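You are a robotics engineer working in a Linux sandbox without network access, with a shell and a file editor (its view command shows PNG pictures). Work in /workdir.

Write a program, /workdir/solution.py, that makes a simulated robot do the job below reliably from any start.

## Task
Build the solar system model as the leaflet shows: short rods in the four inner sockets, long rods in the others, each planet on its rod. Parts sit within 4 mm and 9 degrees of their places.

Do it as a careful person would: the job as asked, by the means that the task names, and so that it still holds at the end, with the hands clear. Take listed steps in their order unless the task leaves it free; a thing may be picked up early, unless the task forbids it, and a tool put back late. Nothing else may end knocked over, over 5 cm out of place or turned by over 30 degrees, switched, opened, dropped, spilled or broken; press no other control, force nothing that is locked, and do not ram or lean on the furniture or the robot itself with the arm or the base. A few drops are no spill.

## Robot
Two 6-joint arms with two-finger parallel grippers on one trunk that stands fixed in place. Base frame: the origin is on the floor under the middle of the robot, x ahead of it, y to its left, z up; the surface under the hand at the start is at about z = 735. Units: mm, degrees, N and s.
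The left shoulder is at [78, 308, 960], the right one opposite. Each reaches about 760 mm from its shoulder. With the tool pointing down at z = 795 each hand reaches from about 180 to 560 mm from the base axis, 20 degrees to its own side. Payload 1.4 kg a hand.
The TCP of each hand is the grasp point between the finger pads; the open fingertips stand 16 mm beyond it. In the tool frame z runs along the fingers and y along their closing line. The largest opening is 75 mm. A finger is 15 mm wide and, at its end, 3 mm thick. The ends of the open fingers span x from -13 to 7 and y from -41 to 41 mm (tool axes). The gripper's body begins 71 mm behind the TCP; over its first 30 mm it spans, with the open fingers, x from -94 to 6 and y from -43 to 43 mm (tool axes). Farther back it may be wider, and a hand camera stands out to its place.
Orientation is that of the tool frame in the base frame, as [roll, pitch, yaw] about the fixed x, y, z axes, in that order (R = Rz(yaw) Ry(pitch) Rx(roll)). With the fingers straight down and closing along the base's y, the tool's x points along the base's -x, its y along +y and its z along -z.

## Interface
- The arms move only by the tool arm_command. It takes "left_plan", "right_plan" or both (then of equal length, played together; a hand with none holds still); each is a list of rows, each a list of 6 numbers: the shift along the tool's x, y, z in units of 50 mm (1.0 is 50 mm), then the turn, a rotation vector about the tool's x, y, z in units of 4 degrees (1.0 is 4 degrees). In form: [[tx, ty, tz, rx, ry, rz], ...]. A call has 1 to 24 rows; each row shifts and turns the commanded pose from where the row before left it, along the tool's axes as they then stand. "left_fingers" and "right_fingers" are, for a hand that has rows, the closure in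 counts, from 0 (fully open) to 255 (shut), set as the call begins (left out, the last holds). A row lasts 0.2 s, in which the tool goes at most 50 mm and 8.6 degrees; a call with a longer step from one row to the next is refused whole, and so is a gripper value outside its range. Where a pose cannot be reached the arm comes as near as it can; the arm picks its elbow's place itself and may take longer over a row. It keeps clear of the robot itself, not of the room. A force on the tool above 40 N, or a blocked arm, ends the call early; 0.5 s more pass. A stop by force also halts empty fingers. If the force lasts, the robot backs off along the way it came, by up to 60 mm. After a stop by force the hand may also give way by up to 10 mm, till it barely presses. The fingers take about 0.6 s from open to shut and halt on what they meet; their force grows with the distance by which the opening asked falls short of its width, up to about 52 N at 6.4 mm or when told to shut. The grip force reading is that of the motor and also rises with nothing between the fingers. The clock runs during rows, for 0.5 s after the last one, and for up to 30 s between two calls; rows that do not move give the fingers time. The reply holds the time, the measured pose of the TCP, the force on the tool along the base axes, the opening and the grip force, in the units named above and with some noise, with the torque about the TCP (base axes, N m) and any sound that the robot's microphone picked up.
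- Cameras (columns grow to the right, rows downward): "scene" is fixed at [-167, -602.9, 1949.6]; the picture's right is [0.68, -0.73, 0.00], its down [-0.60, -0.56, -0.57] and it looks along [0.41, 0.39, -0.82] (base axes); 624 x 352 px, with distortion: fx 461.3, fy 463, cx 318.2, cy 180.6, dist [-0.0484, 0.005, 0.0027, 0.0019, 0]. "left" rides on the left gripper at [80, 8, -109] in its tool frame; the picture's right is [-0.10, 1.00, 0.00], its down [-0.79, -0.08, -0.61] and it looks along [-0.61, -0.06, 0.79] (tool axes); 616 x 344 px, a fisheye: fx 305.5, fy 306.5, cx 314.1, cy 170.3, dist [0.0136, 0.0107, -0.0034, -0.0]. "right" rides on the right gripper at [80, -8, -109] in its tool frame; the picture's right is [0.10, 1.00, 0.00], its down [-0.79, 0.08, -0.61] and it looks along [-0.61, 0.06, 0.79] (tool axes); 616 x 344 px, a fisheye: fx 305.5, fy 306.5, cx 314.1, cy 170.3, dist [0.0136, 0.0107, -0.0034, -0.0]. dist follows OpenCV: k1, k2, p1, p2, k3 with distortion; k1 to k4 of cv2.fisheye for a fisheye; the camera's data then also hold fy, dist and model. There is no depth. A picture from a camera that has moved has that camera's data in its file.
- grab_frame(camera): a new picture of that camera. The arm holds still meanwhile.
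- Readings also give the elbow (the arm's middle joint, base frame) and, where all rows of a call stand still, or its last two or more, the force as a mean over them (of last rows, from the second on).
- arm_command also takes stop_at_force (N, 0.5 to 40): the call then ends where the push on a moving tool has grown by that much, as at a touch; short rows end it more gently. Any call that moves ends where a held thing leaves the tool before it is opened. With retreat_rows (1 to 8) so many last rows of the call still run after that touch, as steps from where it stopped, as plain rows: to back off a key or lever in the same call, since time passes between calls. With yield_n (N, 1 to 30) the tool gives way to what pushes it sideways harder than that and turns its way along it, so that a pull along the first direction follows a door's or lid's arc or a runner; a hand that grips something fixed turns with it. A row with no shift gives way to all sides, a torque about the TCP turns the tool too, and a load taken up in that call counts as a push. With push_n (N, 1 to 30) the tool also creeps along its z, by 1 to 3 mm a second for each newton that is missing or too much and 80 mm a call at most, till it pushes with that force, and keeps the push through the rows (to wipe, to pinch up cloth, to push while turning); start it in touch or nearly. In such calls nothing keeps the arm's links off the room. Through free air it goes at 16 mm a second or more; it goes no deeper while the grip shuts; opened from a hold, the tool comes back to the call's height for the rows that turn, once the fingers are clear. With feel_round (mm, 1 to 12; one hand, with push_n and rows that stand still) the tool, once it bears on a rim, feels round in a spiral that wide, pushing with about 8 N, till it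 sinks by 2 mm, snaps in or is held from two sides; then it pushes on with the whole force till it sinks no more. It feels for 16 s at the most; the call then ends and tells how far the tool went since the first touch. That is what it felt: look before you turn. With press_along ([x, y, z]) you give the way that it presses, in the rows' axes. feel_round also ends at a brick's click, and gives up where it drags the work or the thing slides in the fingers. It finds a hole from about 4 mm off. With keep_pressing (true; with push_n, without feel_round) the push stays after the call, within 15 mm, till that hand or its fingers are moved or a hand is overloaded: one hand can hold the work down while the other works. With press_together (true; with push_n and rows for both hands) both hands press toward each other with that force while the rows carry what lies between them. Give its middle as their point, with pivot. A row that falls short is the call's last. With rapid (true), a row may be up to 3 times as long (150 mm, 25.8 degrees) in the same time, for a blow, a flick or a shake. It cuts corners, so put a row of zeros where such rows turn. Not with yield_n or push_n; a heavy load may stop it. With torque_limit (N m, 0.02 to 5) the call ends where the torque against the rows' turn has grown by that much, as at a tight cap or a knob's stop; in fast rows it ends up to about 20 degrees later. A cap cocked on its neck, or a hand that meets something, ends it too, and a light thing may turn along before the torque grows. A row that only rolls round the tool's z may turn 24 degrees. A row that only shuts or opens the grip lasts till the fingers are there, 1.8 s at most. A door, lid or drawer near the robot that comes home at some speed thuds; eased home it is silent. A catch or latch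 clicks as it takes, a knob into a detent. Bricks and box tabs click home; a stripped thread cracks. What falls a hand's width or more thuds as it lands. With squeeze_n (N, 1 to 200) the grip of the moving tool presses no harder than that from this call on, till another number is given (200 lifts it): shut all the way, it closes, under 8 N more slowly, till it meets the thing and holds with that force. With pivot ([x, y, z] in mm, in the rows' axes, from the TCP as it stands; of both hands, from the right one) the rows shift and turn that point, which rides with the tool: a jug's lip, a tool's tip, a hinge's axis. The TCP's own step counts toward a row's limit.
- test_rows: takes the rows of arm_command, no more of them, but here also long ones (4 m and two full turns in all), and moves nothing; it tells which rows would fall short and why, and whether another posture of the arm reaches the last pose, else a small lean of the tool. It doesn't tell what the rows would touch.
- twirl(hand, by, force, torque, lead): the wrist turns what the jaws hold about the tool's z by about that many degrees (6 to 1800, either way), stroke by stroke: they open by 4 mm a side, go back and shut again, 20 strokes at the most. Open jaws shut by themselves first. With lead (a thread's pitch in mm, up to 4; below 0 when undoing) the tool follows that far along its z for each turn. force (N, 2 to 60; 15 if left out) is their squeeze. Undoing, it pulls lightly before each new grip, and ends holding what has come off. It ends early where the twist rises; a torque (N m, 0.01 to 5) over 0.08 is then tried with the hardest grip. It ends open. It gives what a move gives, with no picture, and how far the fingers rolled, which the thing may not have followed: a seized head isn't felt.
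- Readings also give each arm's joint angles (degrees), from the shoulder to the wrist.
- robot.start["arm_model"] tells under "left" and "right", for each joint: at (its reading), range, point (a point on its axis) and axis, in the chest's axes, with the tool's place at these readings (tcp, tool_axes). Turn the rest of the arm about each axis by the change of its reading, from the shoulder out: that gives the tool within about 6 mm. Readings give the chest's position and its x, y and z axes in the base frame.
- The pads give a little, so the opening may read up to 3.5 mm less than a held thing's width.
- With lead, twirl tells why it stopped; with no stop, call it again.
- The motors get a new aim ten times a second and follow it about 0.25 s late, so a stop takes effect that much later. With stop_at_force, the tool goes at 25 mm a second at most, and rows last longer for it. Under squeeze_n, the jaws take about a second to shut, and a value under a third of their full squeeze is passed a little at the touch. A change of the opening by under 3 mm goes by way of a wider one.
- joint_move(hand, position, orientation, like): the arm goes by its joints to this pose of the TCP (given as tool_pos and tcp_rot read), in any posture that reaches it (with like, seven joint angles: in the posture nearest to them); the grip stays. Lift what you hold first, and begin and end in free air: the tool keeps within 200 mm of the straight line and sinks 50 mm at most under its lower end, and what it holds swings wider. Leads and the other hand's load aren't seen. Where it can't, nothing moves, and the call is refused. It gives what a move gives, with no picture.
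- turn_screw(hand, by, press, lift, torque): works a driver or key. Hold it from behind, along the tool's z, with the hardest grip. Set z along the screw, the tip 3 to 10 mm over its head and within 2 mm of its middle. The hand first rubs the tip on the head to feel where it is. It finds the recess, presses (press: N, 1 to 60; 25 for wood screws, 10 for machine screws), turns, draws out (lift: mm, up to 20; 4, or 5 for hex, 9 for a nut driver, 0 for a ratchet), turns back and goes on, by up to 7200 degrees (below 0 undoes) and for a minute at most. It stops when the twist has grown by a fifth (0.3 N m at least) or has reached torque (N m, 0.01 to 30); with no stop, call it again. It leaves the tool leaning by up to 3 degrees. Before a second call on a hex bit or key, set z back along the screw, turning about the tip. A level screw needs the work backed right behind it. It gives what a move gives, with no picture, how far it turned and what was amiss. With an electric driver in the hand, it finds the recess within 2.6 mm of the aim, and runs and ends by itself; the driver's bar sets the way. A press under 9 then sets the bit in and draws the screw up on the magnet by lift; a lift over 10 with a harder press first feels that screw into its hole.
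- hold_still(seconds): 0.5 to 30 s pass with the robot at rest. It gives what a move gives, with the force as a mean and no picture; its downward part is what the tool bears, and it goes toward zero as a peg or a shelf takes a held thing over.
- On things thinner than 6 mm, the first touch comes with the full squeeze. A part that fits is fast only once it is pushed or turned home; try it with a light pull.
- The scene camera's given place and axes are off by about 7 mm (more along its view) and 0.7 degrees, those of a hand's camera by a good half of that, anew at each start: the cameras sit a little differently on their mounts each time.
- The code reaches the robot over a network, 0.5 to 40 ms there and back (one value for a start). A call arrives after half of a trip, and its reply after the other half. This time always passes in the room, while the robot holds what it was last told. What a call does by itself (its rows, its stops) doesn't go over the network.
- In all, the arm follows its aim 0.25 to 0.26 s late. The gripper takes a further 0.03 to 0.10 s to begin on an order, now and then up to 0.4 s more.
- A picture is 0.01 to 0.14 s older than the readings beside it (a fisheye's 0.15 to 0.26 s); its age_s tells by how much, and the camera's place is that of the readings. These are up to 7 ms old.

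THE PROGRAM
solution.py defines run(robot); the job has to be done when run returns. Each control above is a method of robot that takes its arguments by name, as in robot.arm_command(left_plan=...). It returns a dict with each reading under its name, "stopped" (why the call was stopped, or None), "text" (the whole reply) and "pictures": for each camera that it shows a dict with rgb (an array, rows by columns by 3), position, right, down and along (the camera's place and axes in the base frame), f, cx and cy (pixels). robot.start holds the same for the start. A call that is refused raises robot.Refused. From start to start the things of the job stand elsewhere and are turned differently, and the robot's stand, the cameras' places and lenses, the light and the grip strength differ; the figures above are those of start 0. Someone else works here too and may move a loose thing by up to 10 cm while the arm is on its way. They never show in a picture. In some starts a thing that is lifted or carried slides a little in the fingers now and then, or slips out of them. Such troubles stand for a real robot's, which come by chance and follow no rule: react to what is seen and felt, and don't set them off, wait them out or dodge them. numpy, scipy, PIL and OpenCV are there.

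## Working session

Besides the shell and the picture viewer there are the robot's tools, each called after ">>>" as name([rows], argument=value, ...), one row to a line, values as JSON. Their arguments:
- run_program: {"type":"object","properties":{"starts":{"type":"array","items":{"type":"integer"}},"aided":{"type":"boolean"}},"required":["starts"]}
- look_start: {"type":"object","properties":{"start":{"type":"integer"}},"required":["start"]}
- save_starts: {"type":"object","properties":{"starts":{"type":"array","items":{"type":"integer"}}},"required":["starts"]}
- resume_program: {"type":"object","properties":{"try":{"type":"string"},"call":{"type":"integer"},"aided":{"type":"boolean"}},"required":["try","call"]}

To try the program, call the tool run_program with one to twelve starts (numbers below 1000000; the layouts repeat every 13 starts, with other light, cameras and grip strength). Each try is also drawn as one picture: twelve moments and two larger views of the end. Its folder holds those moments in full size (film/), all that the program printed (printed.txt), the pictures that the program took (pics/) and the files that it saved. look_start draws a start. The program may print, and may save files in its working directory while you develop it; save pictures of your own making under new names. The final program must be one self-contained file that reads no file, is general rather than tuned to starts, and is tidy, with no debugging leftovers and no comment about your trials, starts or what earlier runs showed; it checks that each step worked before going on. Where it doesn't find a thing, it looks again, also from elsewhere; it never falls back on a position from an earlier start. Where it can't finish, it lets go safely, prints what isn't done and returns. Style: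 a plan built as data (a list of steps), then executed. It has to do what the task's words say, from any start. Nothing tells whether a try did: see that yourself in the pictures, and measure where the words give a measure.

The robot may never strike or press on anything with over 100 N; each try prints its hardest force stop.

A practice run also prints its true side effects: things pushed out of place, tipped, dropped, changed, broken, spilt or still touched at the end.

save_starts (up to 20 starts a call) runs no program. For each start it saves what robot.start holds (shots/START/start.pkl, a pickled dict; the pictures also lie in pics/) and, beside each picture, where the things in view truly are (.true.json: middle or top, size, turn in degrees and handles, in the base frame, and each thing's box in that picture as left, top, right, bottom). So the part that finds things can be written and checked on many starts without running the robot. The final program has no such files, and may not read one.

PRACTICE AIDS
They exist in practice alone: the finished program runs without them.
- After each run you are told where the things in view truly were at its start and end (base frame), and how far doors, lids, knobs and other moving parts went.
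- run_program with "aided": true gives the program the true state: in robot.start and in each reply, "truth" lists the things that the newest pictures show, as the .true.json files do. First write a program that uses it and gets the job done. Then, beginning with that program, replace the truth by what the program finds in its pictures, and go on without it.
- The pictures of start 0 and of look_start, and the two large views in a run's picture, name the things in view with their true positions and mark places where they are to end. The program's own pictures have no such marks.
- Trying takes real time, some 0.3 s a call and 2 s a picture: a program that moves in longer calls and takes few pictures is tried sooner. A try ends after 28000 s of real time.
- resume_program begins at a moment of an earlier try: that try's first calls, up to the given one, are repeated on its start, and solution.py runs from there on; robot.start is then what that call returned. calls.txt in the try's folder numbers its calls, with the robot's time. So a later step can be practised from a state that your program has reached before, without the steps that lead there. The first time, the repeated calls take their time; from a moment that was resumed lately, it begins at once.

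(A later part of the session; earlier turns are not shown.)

View /workdir/v/a.png

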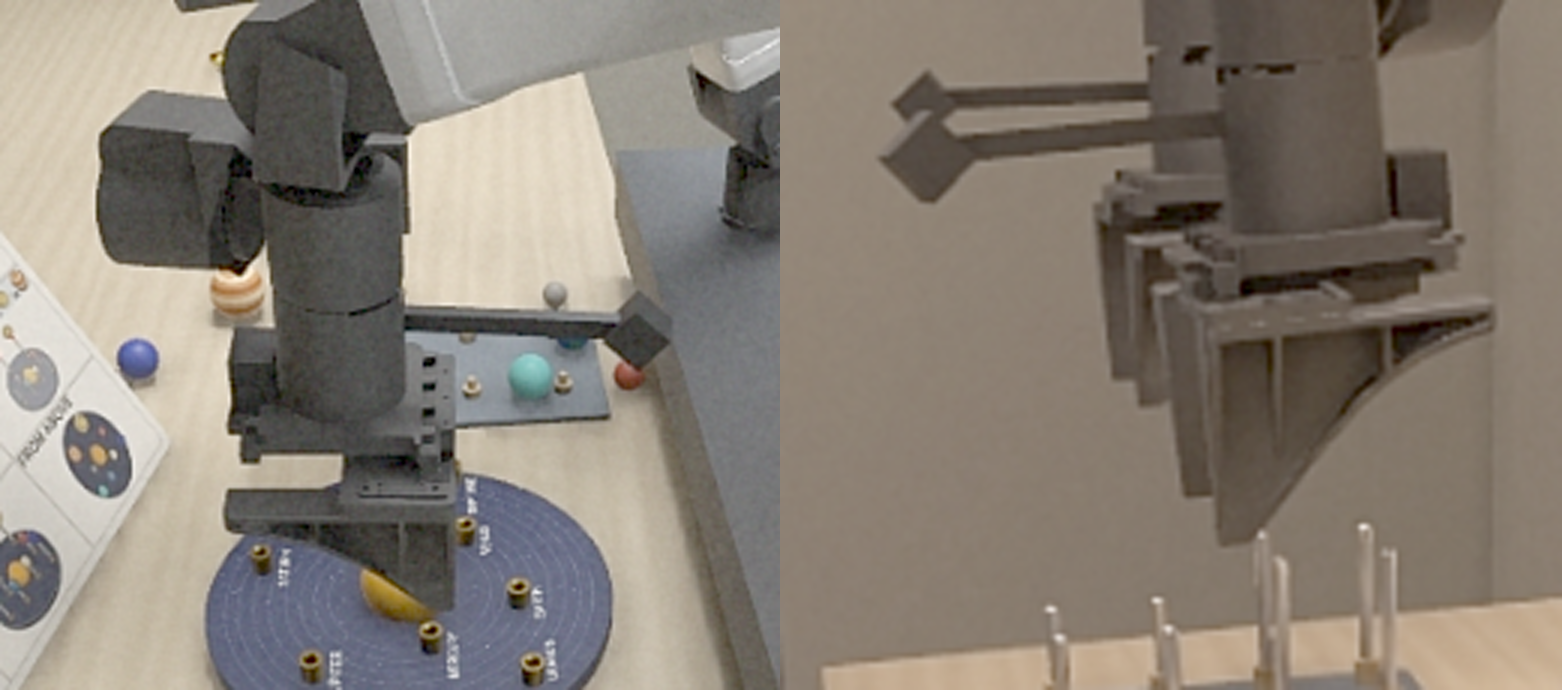

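```bash
cd /workdir; ls; ls dev src runs | head -100; wc -l src/*.py; cat src/a_geometry.py src/b_edges.py
```

```text
dev
mont.py
pics
runs
shots
solution.py
src
start0
tt.py
v
dev:
base0.py
build.sh
c1.py
f1.py
f2.py
hook.py
j1.py
j2.py
j3.py
k1.py
keep.pkl
lib.py
m1.py
m2.py
m3.py
m4.py
m5.py
m6.py
mounts.pkl
p2.py
p3.py
p4.py
p5.py
p6.py
poses.pkl
r1.py
r2.py
s1.py
s2.py
s3.py
surveys.pkl
t1.py
t2.py
t3.py

runs:
002_start12
003_start0
004_start0
004_start5
004_start7
005_start0
005_start5
006_start1
006_start8
007_start1
007_start4
008_start13
008_start15
008_start16
008_start18
008_start19
008_start20
008_start21
008_start22
008_start23
008_start24
008_start25
009_start6

src:
a_geometry.py
b_edges.py
c_kinematics.py
d_estimate.py
e_hand_shape.py
f_things.py
g_world.py
h_hand.py
  157 src/a_geometry.py
  167 src/b_edges.py
   93 src/c_kinematics.py
  121 src/d_estimate.py
   53 src/e_hand_shape.py
  163 src/f_things.py
   95 src/g_world.py
  126 src/h_hand.py
  975 total
"""Builds the solar system model: rods into the sockets of the base, then each planet on its rod."""
import itertools
import math

import cv2
import numpy as np
from scipy import ndimage

UP = np.array([0.0, 0.0, 1.0])


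# ---------------------------------------------------------------- geometry

def unit(v):
    v = np.asarray(v, float)
    return v / np.maximum(np.linalg.norm(v, axis=-1, keepdims=True), 1e-12)


def norm(v):
    return float(np.linalg.norm(v))


def rot(v):
    """Rotation matrix of a rotation vector."""
    return cv2.Rodrigues(np.asarray(v, float))[0]


def rotvec(R):
    v = 0.5 * np.array([R[2, 1] - R[1, 2], R[0, 2] - R[2, 0], R[1, 0] - R[0, 1]])
    s, c = norm(v), 0.5 * (np.trace(R) - 1)
    if s > 1e-3 or c > 0:
        return v * (math.atan2(s, c) / s if s > 1e-12 else 1.0)
    return cv2.Rodrigues(R)[0].ravel()


def turn(axis, degrees):
    return rot(np.asarray(axis, float) * math.radians(degrees))


def angle(a, b):
    return math.degrees(math.acos(np.clip(unit(a) @ unit(b), -1, 1)))


def swing(a, b):
    """The smallest rotation that takes direction a to direction b."""
    return turn(unit(np.cross(a, b)), angle(a, b))


def across(a):
    """Two unit vectors that are square to a and to each other."""
    u = unit(np.cross(a, UP if abs(unit(a)[2]) < 0.9 else [1.0, 0.0, 0.0]))
    return u, np.cross(unit(a), u)


def frame(R, p):
    T = np.eye(4)
    T[:3, :3], T[:3, 3] = R, p
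    return T


def inv(T):
    return frame(T[:3, :3].T, -T[:3, :3].T @ T[:3, 3])


def carry(T, points):
    return np.asarray(points, float) @ T[:3, :3].T + T[:3, 3]


def shifted(T, d):
    return frame(T[:3, :3], T[:3, 3] + d)


def nudged(T, d):
    """T shifted by d[:3] and turned about its own origin by d[3:], both in the outer axes."""
    return frame(rot(d[3:]) @ T[:3, :3], T[:3, 3] + d[:3])


def gap(A, B):
    """The nudge that takes pose B to pose A."""
    return np.concatenate([A[:3, 3] - B[:3, 3], rotvec(A[:3, :3] @ B[:3, :3].T)])


def from_euler(angles):
    return turn(UP, angles[2]) @ turn([0, 1, 0], angles[1]) @ turn([1, 0, 0], angles[0])


def aimed(yaw, pitch, roll=0.0):
    """Tool axes: fingers down, leaned forward by pitch towards the heading yaw, rolled about the fingers."""
    return turn(UP, yaw) @ turn([0, 1, 0], -pitch) @ np.diag([-1.0, 1.0, -1.0]) @ turn(UP, roll)


class Picture:
    """A camera picture with its lens; points and rays are in the camera's axes."""

    def __init__(self, data):
        self.rgb = np.asarray(data["rgb"], np.float32)
        self.size = np.array(self.rgb.shape[1::-1])
        self.focal = np.array([data["f"], data.get("fy", data["f"])], float)
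        self.middle = np.array([data["cx"], data["cy"]], float)
        self.dist = np.asarray(data.get("dist", np.zeros(5)), float)
        self.fisheye = data.get("model") == "fisheye"
        u, _, vt = np.linalg.svd(np.column_stack([data["right"], data["down"], data["along"]]))
        self.given = frame(u @ vt, data["position"])
        self.pose = self.given

    def _bend(self, theta):
        k, t = self.dist, theta * theta
        return theta * (1 + t * (k[0] + t * (k[1] + t * (k[2] + t * k[3]))))

    def _distort(self, xy):
        k1, k2, p1, p2, k3 = self.dist[:5]
        x, y = xy[..., 0], xy[..., 1]
        r2 = np.minimum(x * x + y * y, 2.0)
        radial = 1 + r2 * (k1 + r2 * (k2 + r2 * k3))
        return np.stack([x * radial + 2 * p1 * x * y + p2 * (r2 + 2 * x * x),
                         y * radial + p1 * (r2 + 2 * y * y) + 2 * p2 * x * y], -1)

    def pixels(self, points):
        P = np.asarray(points, float)
        if self.fisheye:
            r = np.maximum(np.hypot(P[..., 0], P[..., 1]), 1e-9)
            xy = P[..., :2] * (self._bend(np.minimum(np.arctan2(r, P[..., 2]), 1.6)) / r)[..., None]
        else:
            xy = self._distort(P[..., :2] / np.maximum(P[..., 2:], 1e-3))
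        return xy * self.focal + self.middle

    def rays(self, pixels):
        seen = (np.asarray(pixels, float) - self.middle) / self.focal
        if self.fisheye:
            r = np.maximum(np.linalg.norm(seen, axis=-1), 1e-9)
            theta = r.copy()
            for _ in range(8):
                theta = theta + 0.9 * (r - self._bend(theta))
            return np.concatenate([seen * (np.sin(theta) / r)[..., None], np.cos(theta)[..., None]], -1)
        xy = seen.copy()
        for _ in range(8):
            xy = xy + seen - self._distort(xy)
        return unit(np.concatenate([xy, np.ones_like(xy[..., :1])], -1))

    def project(self, points):
        """Pixels of points of the room."""
        return self.pixels(carry(inv(self.pose), points))

    def on_plane(self, pixels, z):
        """Where the rays of these pixels meet the level plane at height z."""
        d = self.rays(pixels) @ self.pose[:3, :3].T
        return self.pose[:3, 3] + d * ((z - self.pose[2, 3]) / np.minimum(d[..., 2:], -1e-3))

    def inside(self, pixels, margin=0):
        return np.all((pixels >= margin) & (pixels <= self.size - 1 - margin), axis=-1)

    def sample(self, pixels, image=None):
        image = self.rgb if image is None else image
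        p = np.asarray(pixels, np.float32)
        grid = p.reshape(p.shape[0], -1, 2)
        out = cv2.remap(image, grid, None, cv2.INTER_LINEAR, borderMode=cv2.BORDER_REPLICATE)
        return out.reshape(p.shape[:-1] + image.shape[2:])


# ---------------------------------------------------------------- outlines and edges

class Outline:
    """Points on the visible outline of a thing, each with its tangent and its outward direction."""

    def __init__(self, points, tangents, outward, part=0):
        self.points = np.asarray(points, float).reshape(-1, 3)
        self.tangents = np.broadcast_to(tangents, self.points.shape)
        self.outward = np.broadcast_to(outward, self.points.shape)
        self.part = np.broadcast_to(part, len(self.points))

    def __len__(self):
        return len(self.points)

    def __getitem__(self, keep):
        return Outline(self.points[keep], self.tangents[keep], self.outward[keep], self.part[keep])

    def flipped(self):
        return Outline(self.points, self.tangents, -self.outward, self.part)


def joined(outlines):
    return Outline(*(np.concatenate([getattr(o, name) for o in outlines])
                     for name in ("points", "tangents", "outward", "part")))


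def circle(middle, axis, radius, count, part=0):
    u, v = across(axis)
    a = (np.arange(count) + 0.5)[:, None] * (2 * np.pi / count)
    out = np.cos(a) * u + np.sin(a) * v
    return Outline(middle + radius * out, np.cross(unit(axis), out), out, part)


def segment(a, b, outward, count, part=0):
    a, b = np.asarray(a, float), np.asarray(b, float)
    s = (np.arange(count) + 0.5)[:, None] / count
    return Outline(a + s * (b - a), unit(b - a), unit(outward), part)


def ball_outline(eye, middle, radius, count, part=0):
    sight = np.asarray(eye) - middle
    k = min(radius / norm(sight), 0.99)
    return circle(middle + unit(sight) * radius * k, sight, radius * math.sqrt(1 - k * k), count, part)


def post_outline(eye, foot, top, radius, round_count, side_count, part=0):
    """The outline of a cylinder, as its foot's arc, its two sides and its top's arc."""
    foot, top = np.asarray(foot, float), np.asarray(top, float)
    axis = unit(top - foot)
    sight = eye - foot
    flat = sight - axis * (sight @ axis)
    k = min(radius / max(norm(flat), 1e-6), 1.0)
    arcs = []
    for end, way in ((foot, -axis), (top, axis)):
        ring = circle(end, axis, radius, round_count, part)
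        near = ring.outward @ unit(flat) > k
        arcs.append(ring[~near if (eye - end) @ way > 0 else near])
    sides = []
    for sign in (1, -1):
        out = k * unit(flat) + sign * math.sqrt(1 - k * k) * np.cross(axis, unit(flat))
        sides.append(segment(foot + radius * out, top + radius * out, out, side_count if k < 1 else 0, part))
    return arcs[0], joined(sides), arcs[1]


def hidden(eye, points, solids):
    """Which points lie behind one of the solids, each a capsule (end, end, radius)."""
    mask = np.zeros(len(points), bool)
    length = np.linalg.norm(points - eye, axis=1)
    d = (points - eye) / length[:, None]
    for a, b, radius in solids:
        e, w = b - a, a - eye
        de, dw = d @ e, d @ w
        s = np.clip((de * dw - e @ w) / np.maximum(e @ e - de * de, 1e-6), 0, 1)
        t = np.clip(dw + s * de, 0, length)
        mask |= np.linalg.norm(w + s[:, None] * e - t[:, None] * d, axis=1) < radius
    return mask


def find_edges(picture, to_camera, outline, reach, likeness=None, blocked=None):
    """Looks along the normal of each outline point for the edge in the picture.

    likeness is an image that is 1 inside the outline and 0 outside. Returns the outline points that
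    found an edge, the edges' pixels, their normals, and how many points were in view.
    """
    P = carry(to_camera, outline.points)
    R = to_camera[:3, :3]
    at = picture.pixels(P)
    along = unit(picture.pixels(P + 0.2 * outline.tangents @ R.T) - at)
    normal = np.stack([-along[:, 1], along[:, 0]], 1)
    side = np.sum(normal * (picture.pixels(P + 0.2 * outline.outward @ R.T) - at), 1)
    normal *= np.where(side < 0, -1, 1)[:, None]
    keep = picture.inside(at, 3) & (P[:, 2] > 5)
    if blocked is not None and len(at):
        keep &= picture.sample(at, blocked) < 0.5
    outline, at, along, normal = outline[keep], at[keep], along[keep], normal[keep]
    if not len(at):
        return outline, at, normal, 0
    s = np.arange(-reach - 3, reach + 3.01, 0.5)
    line = at[:, None] + s[None, :, None] * normal[:, None]
    colours = sum(picture.sample(line + k * along[:, None]) for k in (-0.8, 0, 0.8)) / 3
    slope = np.linalg.norm(ndimage.gaussian_filter1d(colours, 1.4, axis=1, order=1), axis=2) * 2
    score = slope / (slope + 6.0)
    if likeness is not None:
        like = ndimage.uniform_filter1d(picture.sample(line, likeness), 3, axis=1)
        score = score * np.clip(np.roll(like, 5, 1) - np.roll(like, -5, 1), 0, 1)
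    peak = (slope >= np.roll(slope, 1, 1)) & (slope > np.roll(slope, -1, 1)) & (np.abs(s) <= reach)
    score = score * peak * picture.inside(line, 2)
    if blocked is not None:
        score = score * (picture.sample(line, blocked) < 0.5)
    best = np.argmax(score * np.exp(-0.5 * (s / (1.2 * reach)) ** 2), 1).clip(1, len(s) - 2)
    n = np.arange(len(at))
    a, b, c = slope[n, best - 1], slope[n, best], slope[n, best + 1]
    offset = s[best] + 0.25 * (c - a) / np.maximum(2 * b - a - c, 1e-6)
    good = score[n, best] > 0.15
    return outline[good], (at + offset[:, None] * normal)[good], normal[good], len(at)


def pixel_slopes(picture, P, normals):
    """How far each point's image moves along its normal as the point moves in the camera's axes."""
    at = picture.pixels(P)
    return np.stack([np.sum((picture.pixels(P + 0.05 * e) - at) * normals, 1) / 0.05 for e in np.eye(3)], 1)


class Fit:
    """A thing's pose in the camera's axes, what the edges tell about it, and how many of them agree."""

    def __init__(self, pose, seen=0, parts=(), information=None, pull=None):
        self.pose, self.seen, self.parts = pose, seen, np.asarray(parts, int)
        self.information = np.zeros((6, 6)) if information is None else information
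        self.pull = np.zeros(6) if pull is None else pull
        self.hits = len(self.parts)
        self.share = self.hits / max(seen, 1)


def fit_pose(picture, guess, spread, outline_of, reaches, likeness=None, blocked=None):
    """Fits a thing's pose in the camera's axes to the edges in a picture.

    spread is the covariance of the guess (as a nudge), outline_of gives the thing's outline for an
    eye in the thing's own axes, and reaches are the search distances of the rounds, in pixels.
    """
    pose, prior = guess, np.linalg.inv(spread)
    fit = Fit(pose)
    for reach in reaches:
        found, pixels, normals, seen = find_edges(picture, pose, outline_of(inv(pose)[:3, 3]), reach,
                                                  likeness, blocked)
        if len(found) < 4:
            return Fit(pose, seen)
        width = max(0.7, reach / 2)
        for scale in (2 * width, width, width, width):
            P = carry(pose, found.points)
            miss = np.sum((pixels - picture.pixels(P)) * normals, 1)
            slopes = pixel_slopes(picture, P, normals)
            J = np.hstack([slopes, np.cross(P - pose[:3, 3], slopes)])
            w = (1 + (miss / scale) ** 2) ** -2 / scale ** 2
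            information, pull = J.T @ (J * w[:, None]), J.T @ (w * miss)
            step = np.linalg.solve(information + prior, pull + prior @ gap(guess, pose))
            pose = nudged(pose, step)
        fit = Fit(pose, seen, found.part[np.abs(miss) < 1.0], information, pull - information @ step)
    return fit


def chroma(rgb):
    """Colour without its brightness."""
    logs = np.log(np.asarray(rgb, np.float32) + 6.0)
    return np.stack([logs[..., 0] - logs[..., 2], logs[..., 1] - 0.5 * (logs[..., 0] + logs[..., 2])], -1)
```

```bash
cd /workdir; cat src/c_kinematics.py src/d_estimate.py src/e_hand_shape.py
```

```text
# ---------------------------------------------------------------- the arms' kinematics

JOINTS = [0, 1, 3, 4, 5, 6]


def spin(axis, radians):
    """Rotation matrices about one axis, for an array of angles."""
    K = np.cross(np.eye(3), axis)
    a = np.asarray(radians)[..., None, None]
    return np.eye(3) + np.sin(a) * K + (1 - np.cos(a)) * (K @ K)


def wrap(radians):
    return (radians + np.pi) % (2 * np.pi) - np.pi


class Chain:
    """One arm as its motors report it: a turntable, three joints in a plane, a side joint and a roll."""

    def __init__(self, model, chest):
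        self.at = np.radians(np.array(model["at"], float)[JOINTS])
        self.limits = np.radians(np.array(model["range"], float)[JOINTS])
        self.points = np.array(model["point"], float)[JOINTS] + chest
        self.axes = unit(np.array(model["axis"], float)[JOINTS])
        u, _, vt = np.linalg.svd(np.array(model["tool_axes"], float).T)
        self.rest = frame(u @ vt, np.array(model["tcp"], float) + chest)
        self.foot = self.points[0]
        self.ahead = unit(np.cross(self.axes[1], UP))
        self.wrist = self.points[5] + self.axes[5] * ((self.points[4] - self.points[5]) @ self.axes[5])
        self.wrist_in_tool = carry(inv(self.rest), self.wrist)
        upper, lower = (self._flat(self.points[i + 1] - self.points[i]) for i in (1, 2))
        straight = self.at[2] + np.angle(lower / upper)
        self.limits[2, 0] = max(self.limits[2, 0], straight + math.radians(8))

    def forward(self, q):
        """The tool's pose, and the matrix that turns joint steps into a nudge of the tool."""
        T, points, axes = np.eye(4), [], []
        for point, axis, change in zip(self.points, self.axes, q - self.at):
            points.append(carry(T, point))
            axes.append(T[:3, :3] @ axis)
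            R = rot(axis * change)
            T = T @ frame(R, point - R @ point)
        T = T @ self.rest
        return T, np.hstack([np.cross(axes, T[:3, 3] - np.array(points)), axes]).T

    def _flat(self, v):
        return v @ self.ahead + 1j * v[..., 2]

    def inverse(self, R, p):
        """Joint angles for arrays of tool poses; a pose out of reach gets a straight elbow."""
        wrist = p + R @ self.wrist_in_tool - self.foot
        heading = wrap(np.arctan2(wrist[:, 1], wrist[:, 0]) - math.atan2(self.ahead[1], self.ahead[0]))
        back = spin(UP, -heading)
        R, wrist = back @ R, np.einsum("nij,nj->ni", back, wrist)
        shoulder, elbow, knuckle, rest_wrist = (self._flat(v - self.foot) for v in (*self.points[1:4], self.wrist))
        last = self._flat(R[:, :, 2])
        last = last / np.maximum(np.abs(last), 1e-9) * abs(rest_wrist - knuckle)
        reach = self._flat(wrist) - last - shoulder
        upper, lower = elbow - shoulder, knuckle - elbow
        cosine = (abs(upper) ** 2 + np.abs(reach) ** 2 - abs(lower) ** 2) / (2 * abs(upper) * np.abs(reach))
        first = reach / np.abs(reach) * abs(upper) * np.exp(1j * np.arccos(np.clip(cosine, -1, 1)))
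        a, b, c = (-np.angle(now / then) for now, then in
                   ((first, upper), (reach - first, lower), (last, rest_wrist - knuckle)))
        local = spin(self.axes[1], -c) @ R
        side, z0 = self.axes[4], self.rest[:3, 2]
        lean = np.arctan2(np.cross(z0, local[:, :, 2]) @ side, local[:, :, 2] @ z0)
        x = np.einsum("nij,nj->ni", spin(side, -lean), local[:, :, 0])
        roll = np.arctan2(np.cross(self.rest[:3, 0], x) @ self.axes[5], x @ self.rest[:3, 0])
        q = self.at + np.stack([heading * self.axes[0][2], a, b - a, c - b, lean, roll], 1)
        middle = self.limits.mean(1)
        return middle + wrap(q - middle)

    def room(self, q):
        """How far, in degrees, these joint angles stay from the nearest end."""
        return np.degrees(np.minimum(q - self.limits[:, 0], self.limits[:, 1] - q).min(-1))

    def solve(self, T):
        """Exact joint angles for one tool pose."""
        q = self.inverse(T[None, :3, :3], T[None, :3, 3])[0]
        for _ in range(2):
            now, J = self.forward(q)
            q = q + np.clip(np.linalg.lstsq(J, gap(T, now), rcond=1e-7)[0], -0.01, 0.01)
        return q

    def loads(self, q):
        """The weight's torque on the three joints of the arm's plane, roughly, in N m."""
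        change = np.cumsum((q - self.at)[..., 1:4], axis=-1)
        ends = (self.points[2], self.points[3], self.rest[:3, 3] - 100 * self.rest[:3, 2])
        links = np.array([self._flat(b - a) for a, b in zip(self.points[1:4], ends)])
        moments = (links * np.exp(-1j * change)).real * [0.030, 0.018, 0.011]
        return np.cumsum(moments[..., ::-1], axis=-1)[..., ::-1]


# ---------------------------------------------------------------- where the hands and the fixtures truly are

TABLE = 735.0
HANDS = ("left", "right")
DEGREE = math.pi / 180


class Estimate:
    """A Kalman filter over the arms' errors and the places of the flat things that stand on the table.

    An arm has joint offsets, a shift, sag under weight, a small error of its camera's mount and a
    passing error (backlash) that fades as it moves. A fixture has x, y and its turn.
    """

    OFFSET, SHIFT, SAG, MOUNT, PASSING = slice(0, 6), slice(6, 9), slice(9, 12), slice(12, 18), slice(18, 24)
    PASSING_SPREAD = np.array([0.8] * 3 + [0.15 * DEGREE] * 3)
    ARM_SPREAD = np.concatenate([np.array([1.0, 2.5, 1.5, 3.5, 2.0, 2.5]) * DEGREE, [60.0] * 3,
                                 np.array([0.1, 0.3, 0.6]) * DEGREE, [0.4] * 3, [0.2 * DEGREE] * 3, PASSING_SPREAD])
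    EDGE_FLOOR = np.diag([0.15] * 3 + [0.06 * DEGREE] * 3) ** 2

    def __init__(self, chains):
        self.chains = chains
        self.index = {hand: np.arange(24) + 24 * i for i, hand in enumerate(HANDS)}
        self.x = np.zeros(48)
        self.P = np.diag(np.tile(self.ARM_SPREAD, 2) ** 2)
        self.mount = {}
        self.last_q = {}
        for hand, y in zip(HANDS, (150, -150)):
            self.pin(hand, frame(aimed(0, 0), [370, y, 850]), 5.0)

    def pin(self, hand, read, mm):
        """Enters that, whatever the joints' errors, the fingertips lie about this near to their reading here."""
        H = np.zeros((3, len(self.x)))
        H[:, self.index[hand]] = self.true_tool(hand, read)[1][:3]
        self.P = self.P - self.P @ H.T @ np.linalg.solve(H @ self.P @ H.T + mm * mm * np.eye(3), H @ self.P)

    def knows(self, name):
        return name in self.index

    def put(self, name, pose):
        """Enters a fixture anew, forgetting where it was."""
        if name not in self.index:
            self.index[name] = np.arange(3) + len(self.x)
            self.x, self.P = np.pad(self.x, (0, 3)), np.pad(self.P, (0, 3))
        i = self.index[name]
        self.x[i] = pose[0, 3], pose[1, 3], math.atan2(pose[1, 0], pose[0, 0])
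        self.P[i, :] = self.P[:, i] = 0
        self.loosen(name, 40.0, 10.0)

    def loosen(self, name, mm, degrees):
        i = self.index[name]
        self.P[i, i] += np.array([mm, mm, degrees * DEGREE]) ** 2

    def fixture(self, name, x=None):
        px, py, yaw = (self.x if x is None else x)[self.index[name]]
        return frame(rot(UP * yaw), [px, py, TABLE])

    def joint_errors(self, hand, q, x=None):
        e = (self.x if x is None else x)[self.index[hand]]
        errors = np.zeros(np.shape(q)) + e[self.OFFSET]
        errors[..., 1:4] += e[self.SAG] * self.chains[hand].loads(q)
        return errors

    def shift(self, hand):
        return self.x[self.index[hand]][self.SHIFT]

    def true_tool(self, hand, read, x=None):
        """The true pose of the tool for a read one, and its slopes along the arm's errors."""
        chain, e = self.chains[hand], (self.x if x is None else x)[self.index[hand]]
        q = chain.solve(read)
        T, J = chain.forward(q + self.joint_errors(hand, q, x))
        T = shifted(T @ inv(chain.forward(q)[0]) @ read, e[self.SHIFT])
        own = np.kron(np.eye(2), T[:3, :3])
        T = nudged(T, own @ e[self.MOUNT] + e[self.PASSING])
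        return T, np.hstack([J, np.eye(6, 3), J[:, 1:4] * chain.loads(q), own, np.eye(6)])

    def reading_for(self, hand, T):
        """The pose that the motors read when the tool is truly at T."""
        chain = self.chains[hand]
        q = chain.solve(shifted(T, -self.shift(hand)))
        read = chain.forward(q - self.joint_errors(hand, q))[0]
        for _ in range(3):
            read = nudged(read, gap(T, self.true_tool(hand, read)[0]))
        return read

    def moved(self, hand, read):
        """Lets the passing error fade by how far the arm went since its last picture."""
        q = self.chains[hand].solve(read)
        way = np.degrees(np.abs(q - self.last_q.get(hand, q)).max())
        self.last_q[hand] = q
        keep = math.exp(-way / 25) * (1 - 0.15 * min(way / 0.5, 1))
        i = self.index[hand][self.PASSING]
        self.x[i] *= keep
        self.P[i, :] *= keep
        self.P[:, i] *= keep
        self.P[i, i] += (1 - keep * keep) * self.PASSING_SPREAD ** 2

    def expected(self, hand, read, name, x=None):
        """A fixture's pose in the hand camera's axes, and its slopes along the state."""
        T, J = self.true_tool(hand, read, x)
        eye, thing = inv(T @ self.mount[hand]), self.fixture(name, x)
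        lever = np.eye(6)
        lever[:3, 3:] = np.cross(np.eye(3), T[:3, 3] - thing[:3, 3])
        H = np.zeros((6, len(self.x)))
        H[:, self.index[hand]] = -lever @ J
        H[:, self.index[name]] = np.eye(6)[:, [0, 1, 5]]
        return eye @ thing, np.kron(np.eye(2), eye[:3, :3]) @ H

    def update(self, hand, read, name, fit):
        soften = np.linalg.inv(np.eye(6) + fit.information @ self.EDGE_FLOOR)
        information, pull = soften @ fit.information, soften @ fit.pull
        x = self.x
        for _ in range(3):
            pose, H = self.expected(hand, read, name, x)
            gain = self.P @ H.T @ np.linalg.inv(np.eye(6) + information @ H @ self.P @ H.T)
            x = self.x + gain @ (pull + information @ (gap(fit.pose, pose) + H @ (x - self.x)))
        self.x = x
        self.P = self.P - gain @ information @ H @ self.P
        self.P = 0.5 * (self.P + self.P.T)


# ---------------------------------------------------------------- the shape of a hand

OPEN = 75.0
FINGER_BACK = np.array([[-6.15, -0.43, 11.5], [-42.2, 1.7, -28.5]])
FINGER_FRONT = np.array([[6.9, 2.8, 14.3], [7.15, 7.5, -12.9], [7.25, 25.0, -55.2]])
FINGER_SECTIONS = ((16, -3, 3), (4, -13, 4.5), (-13, -28, 7.5), (-34, -47, 16.5), (-55, -66, 25), (-71, -80, 25))


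def finger_outline(width):
    def edge(a, b, outward, count, part):
        return segment(a + 0.06 * (b - a), b + 0.06 * (a - b), outward, count, part)

    edges = []
    for part, side in enumerate((1, -1)):
        back, front = ((corners + [0, width / 2, 0]) * [1, side, 1] for corners in (FINGER_BACK, FINGER_FRONT))
        edges += [edge(*back, [0, -side, 0], 24, part), edge(*front[:2], [0, side, 0], 12, part),
                  edge(*front[1:], [0, side, 0], 20, part),
                  segment(front[0] - [0, 2.0 * side, 0], front[0] - [0, 0.75 * side, 0], UP, 3, part)]
    return joined(edges)


def hand_mask(picture, mount, width, margin=3):
    """An image that is 1 where the hand's own fingers and body hide the room."""
    blocks = []
    for side in (1, -1):
        rings = [np.array([[x, side * (width / 2 + y), z] for x, y in ((back, 0), (7.3, 0), (7.3, thick))])
                 for z, back, thick in FINGER_SECTIONS]
        blocks += [np.vstack(pair) for pair in zip(rings, rings[1:])]
    for y in (-45, -15, 15):
        blocks.append(np.array([[x, y + dy, z] for x, z in ((9, -62), (9, -110), (-20, -62)) for dy in (0, 30)]))
    mask = np.zeros(picture.rgb.shape[:2], np.uint8)
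    for corners in blocks:
        points = (corners[:, None] + corners[None]).reshape(-1, 3) / 2
        cv2.fillConvexPoly(mask, cv2.convexHull(np.int32(np.round(picture.pixels(carry(inv(mount), points))))), 1)
    grown = cv2.getStructuringElement(cv2.MORPH_ELLIPSE, (2 * margin + 1, 2 * margin + 1))
    return cv2.dilate(mask, grown).astype(np.float32)


def hand_balls(width):
    """Balls (x, y, z, radius, in the tool's axes) that together cover a hand with this opening."""
    balls = []
    depths, backs, thicks = np.array(FINGER_SECTIONS, float)[::-1].T
    for z in (14, 9, 3, -4, -12, -21, -31, -43, -58):
        back, radius = np.interp(z, depths, backs), np.interp(z, depths, thicks) / 2 + 0.5
        count = int((7 - back) / max(1.6 * radius, 5.0)) + 1
        for x in np.linspace(back + 0.8 * radius, 7 - 0.8 * radius, max(count, 2)):
            balls += [(x, side * (width / 2 + radius - 0.5), z, radius) for side in (1, -1)]
    balls += [(x, y, -86, 18) for x in np.linspace(-79, -9, 4) for y in np.linspace(-30, 30, 3)]
    balls += [(-44, 0, z, 45) for z in (-135, -180, -230)]
    balls += [(x, y, -118, 24) for x in (20, 52, 84) for y in (-12, 12)]
    return np.array(balls, float)
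```

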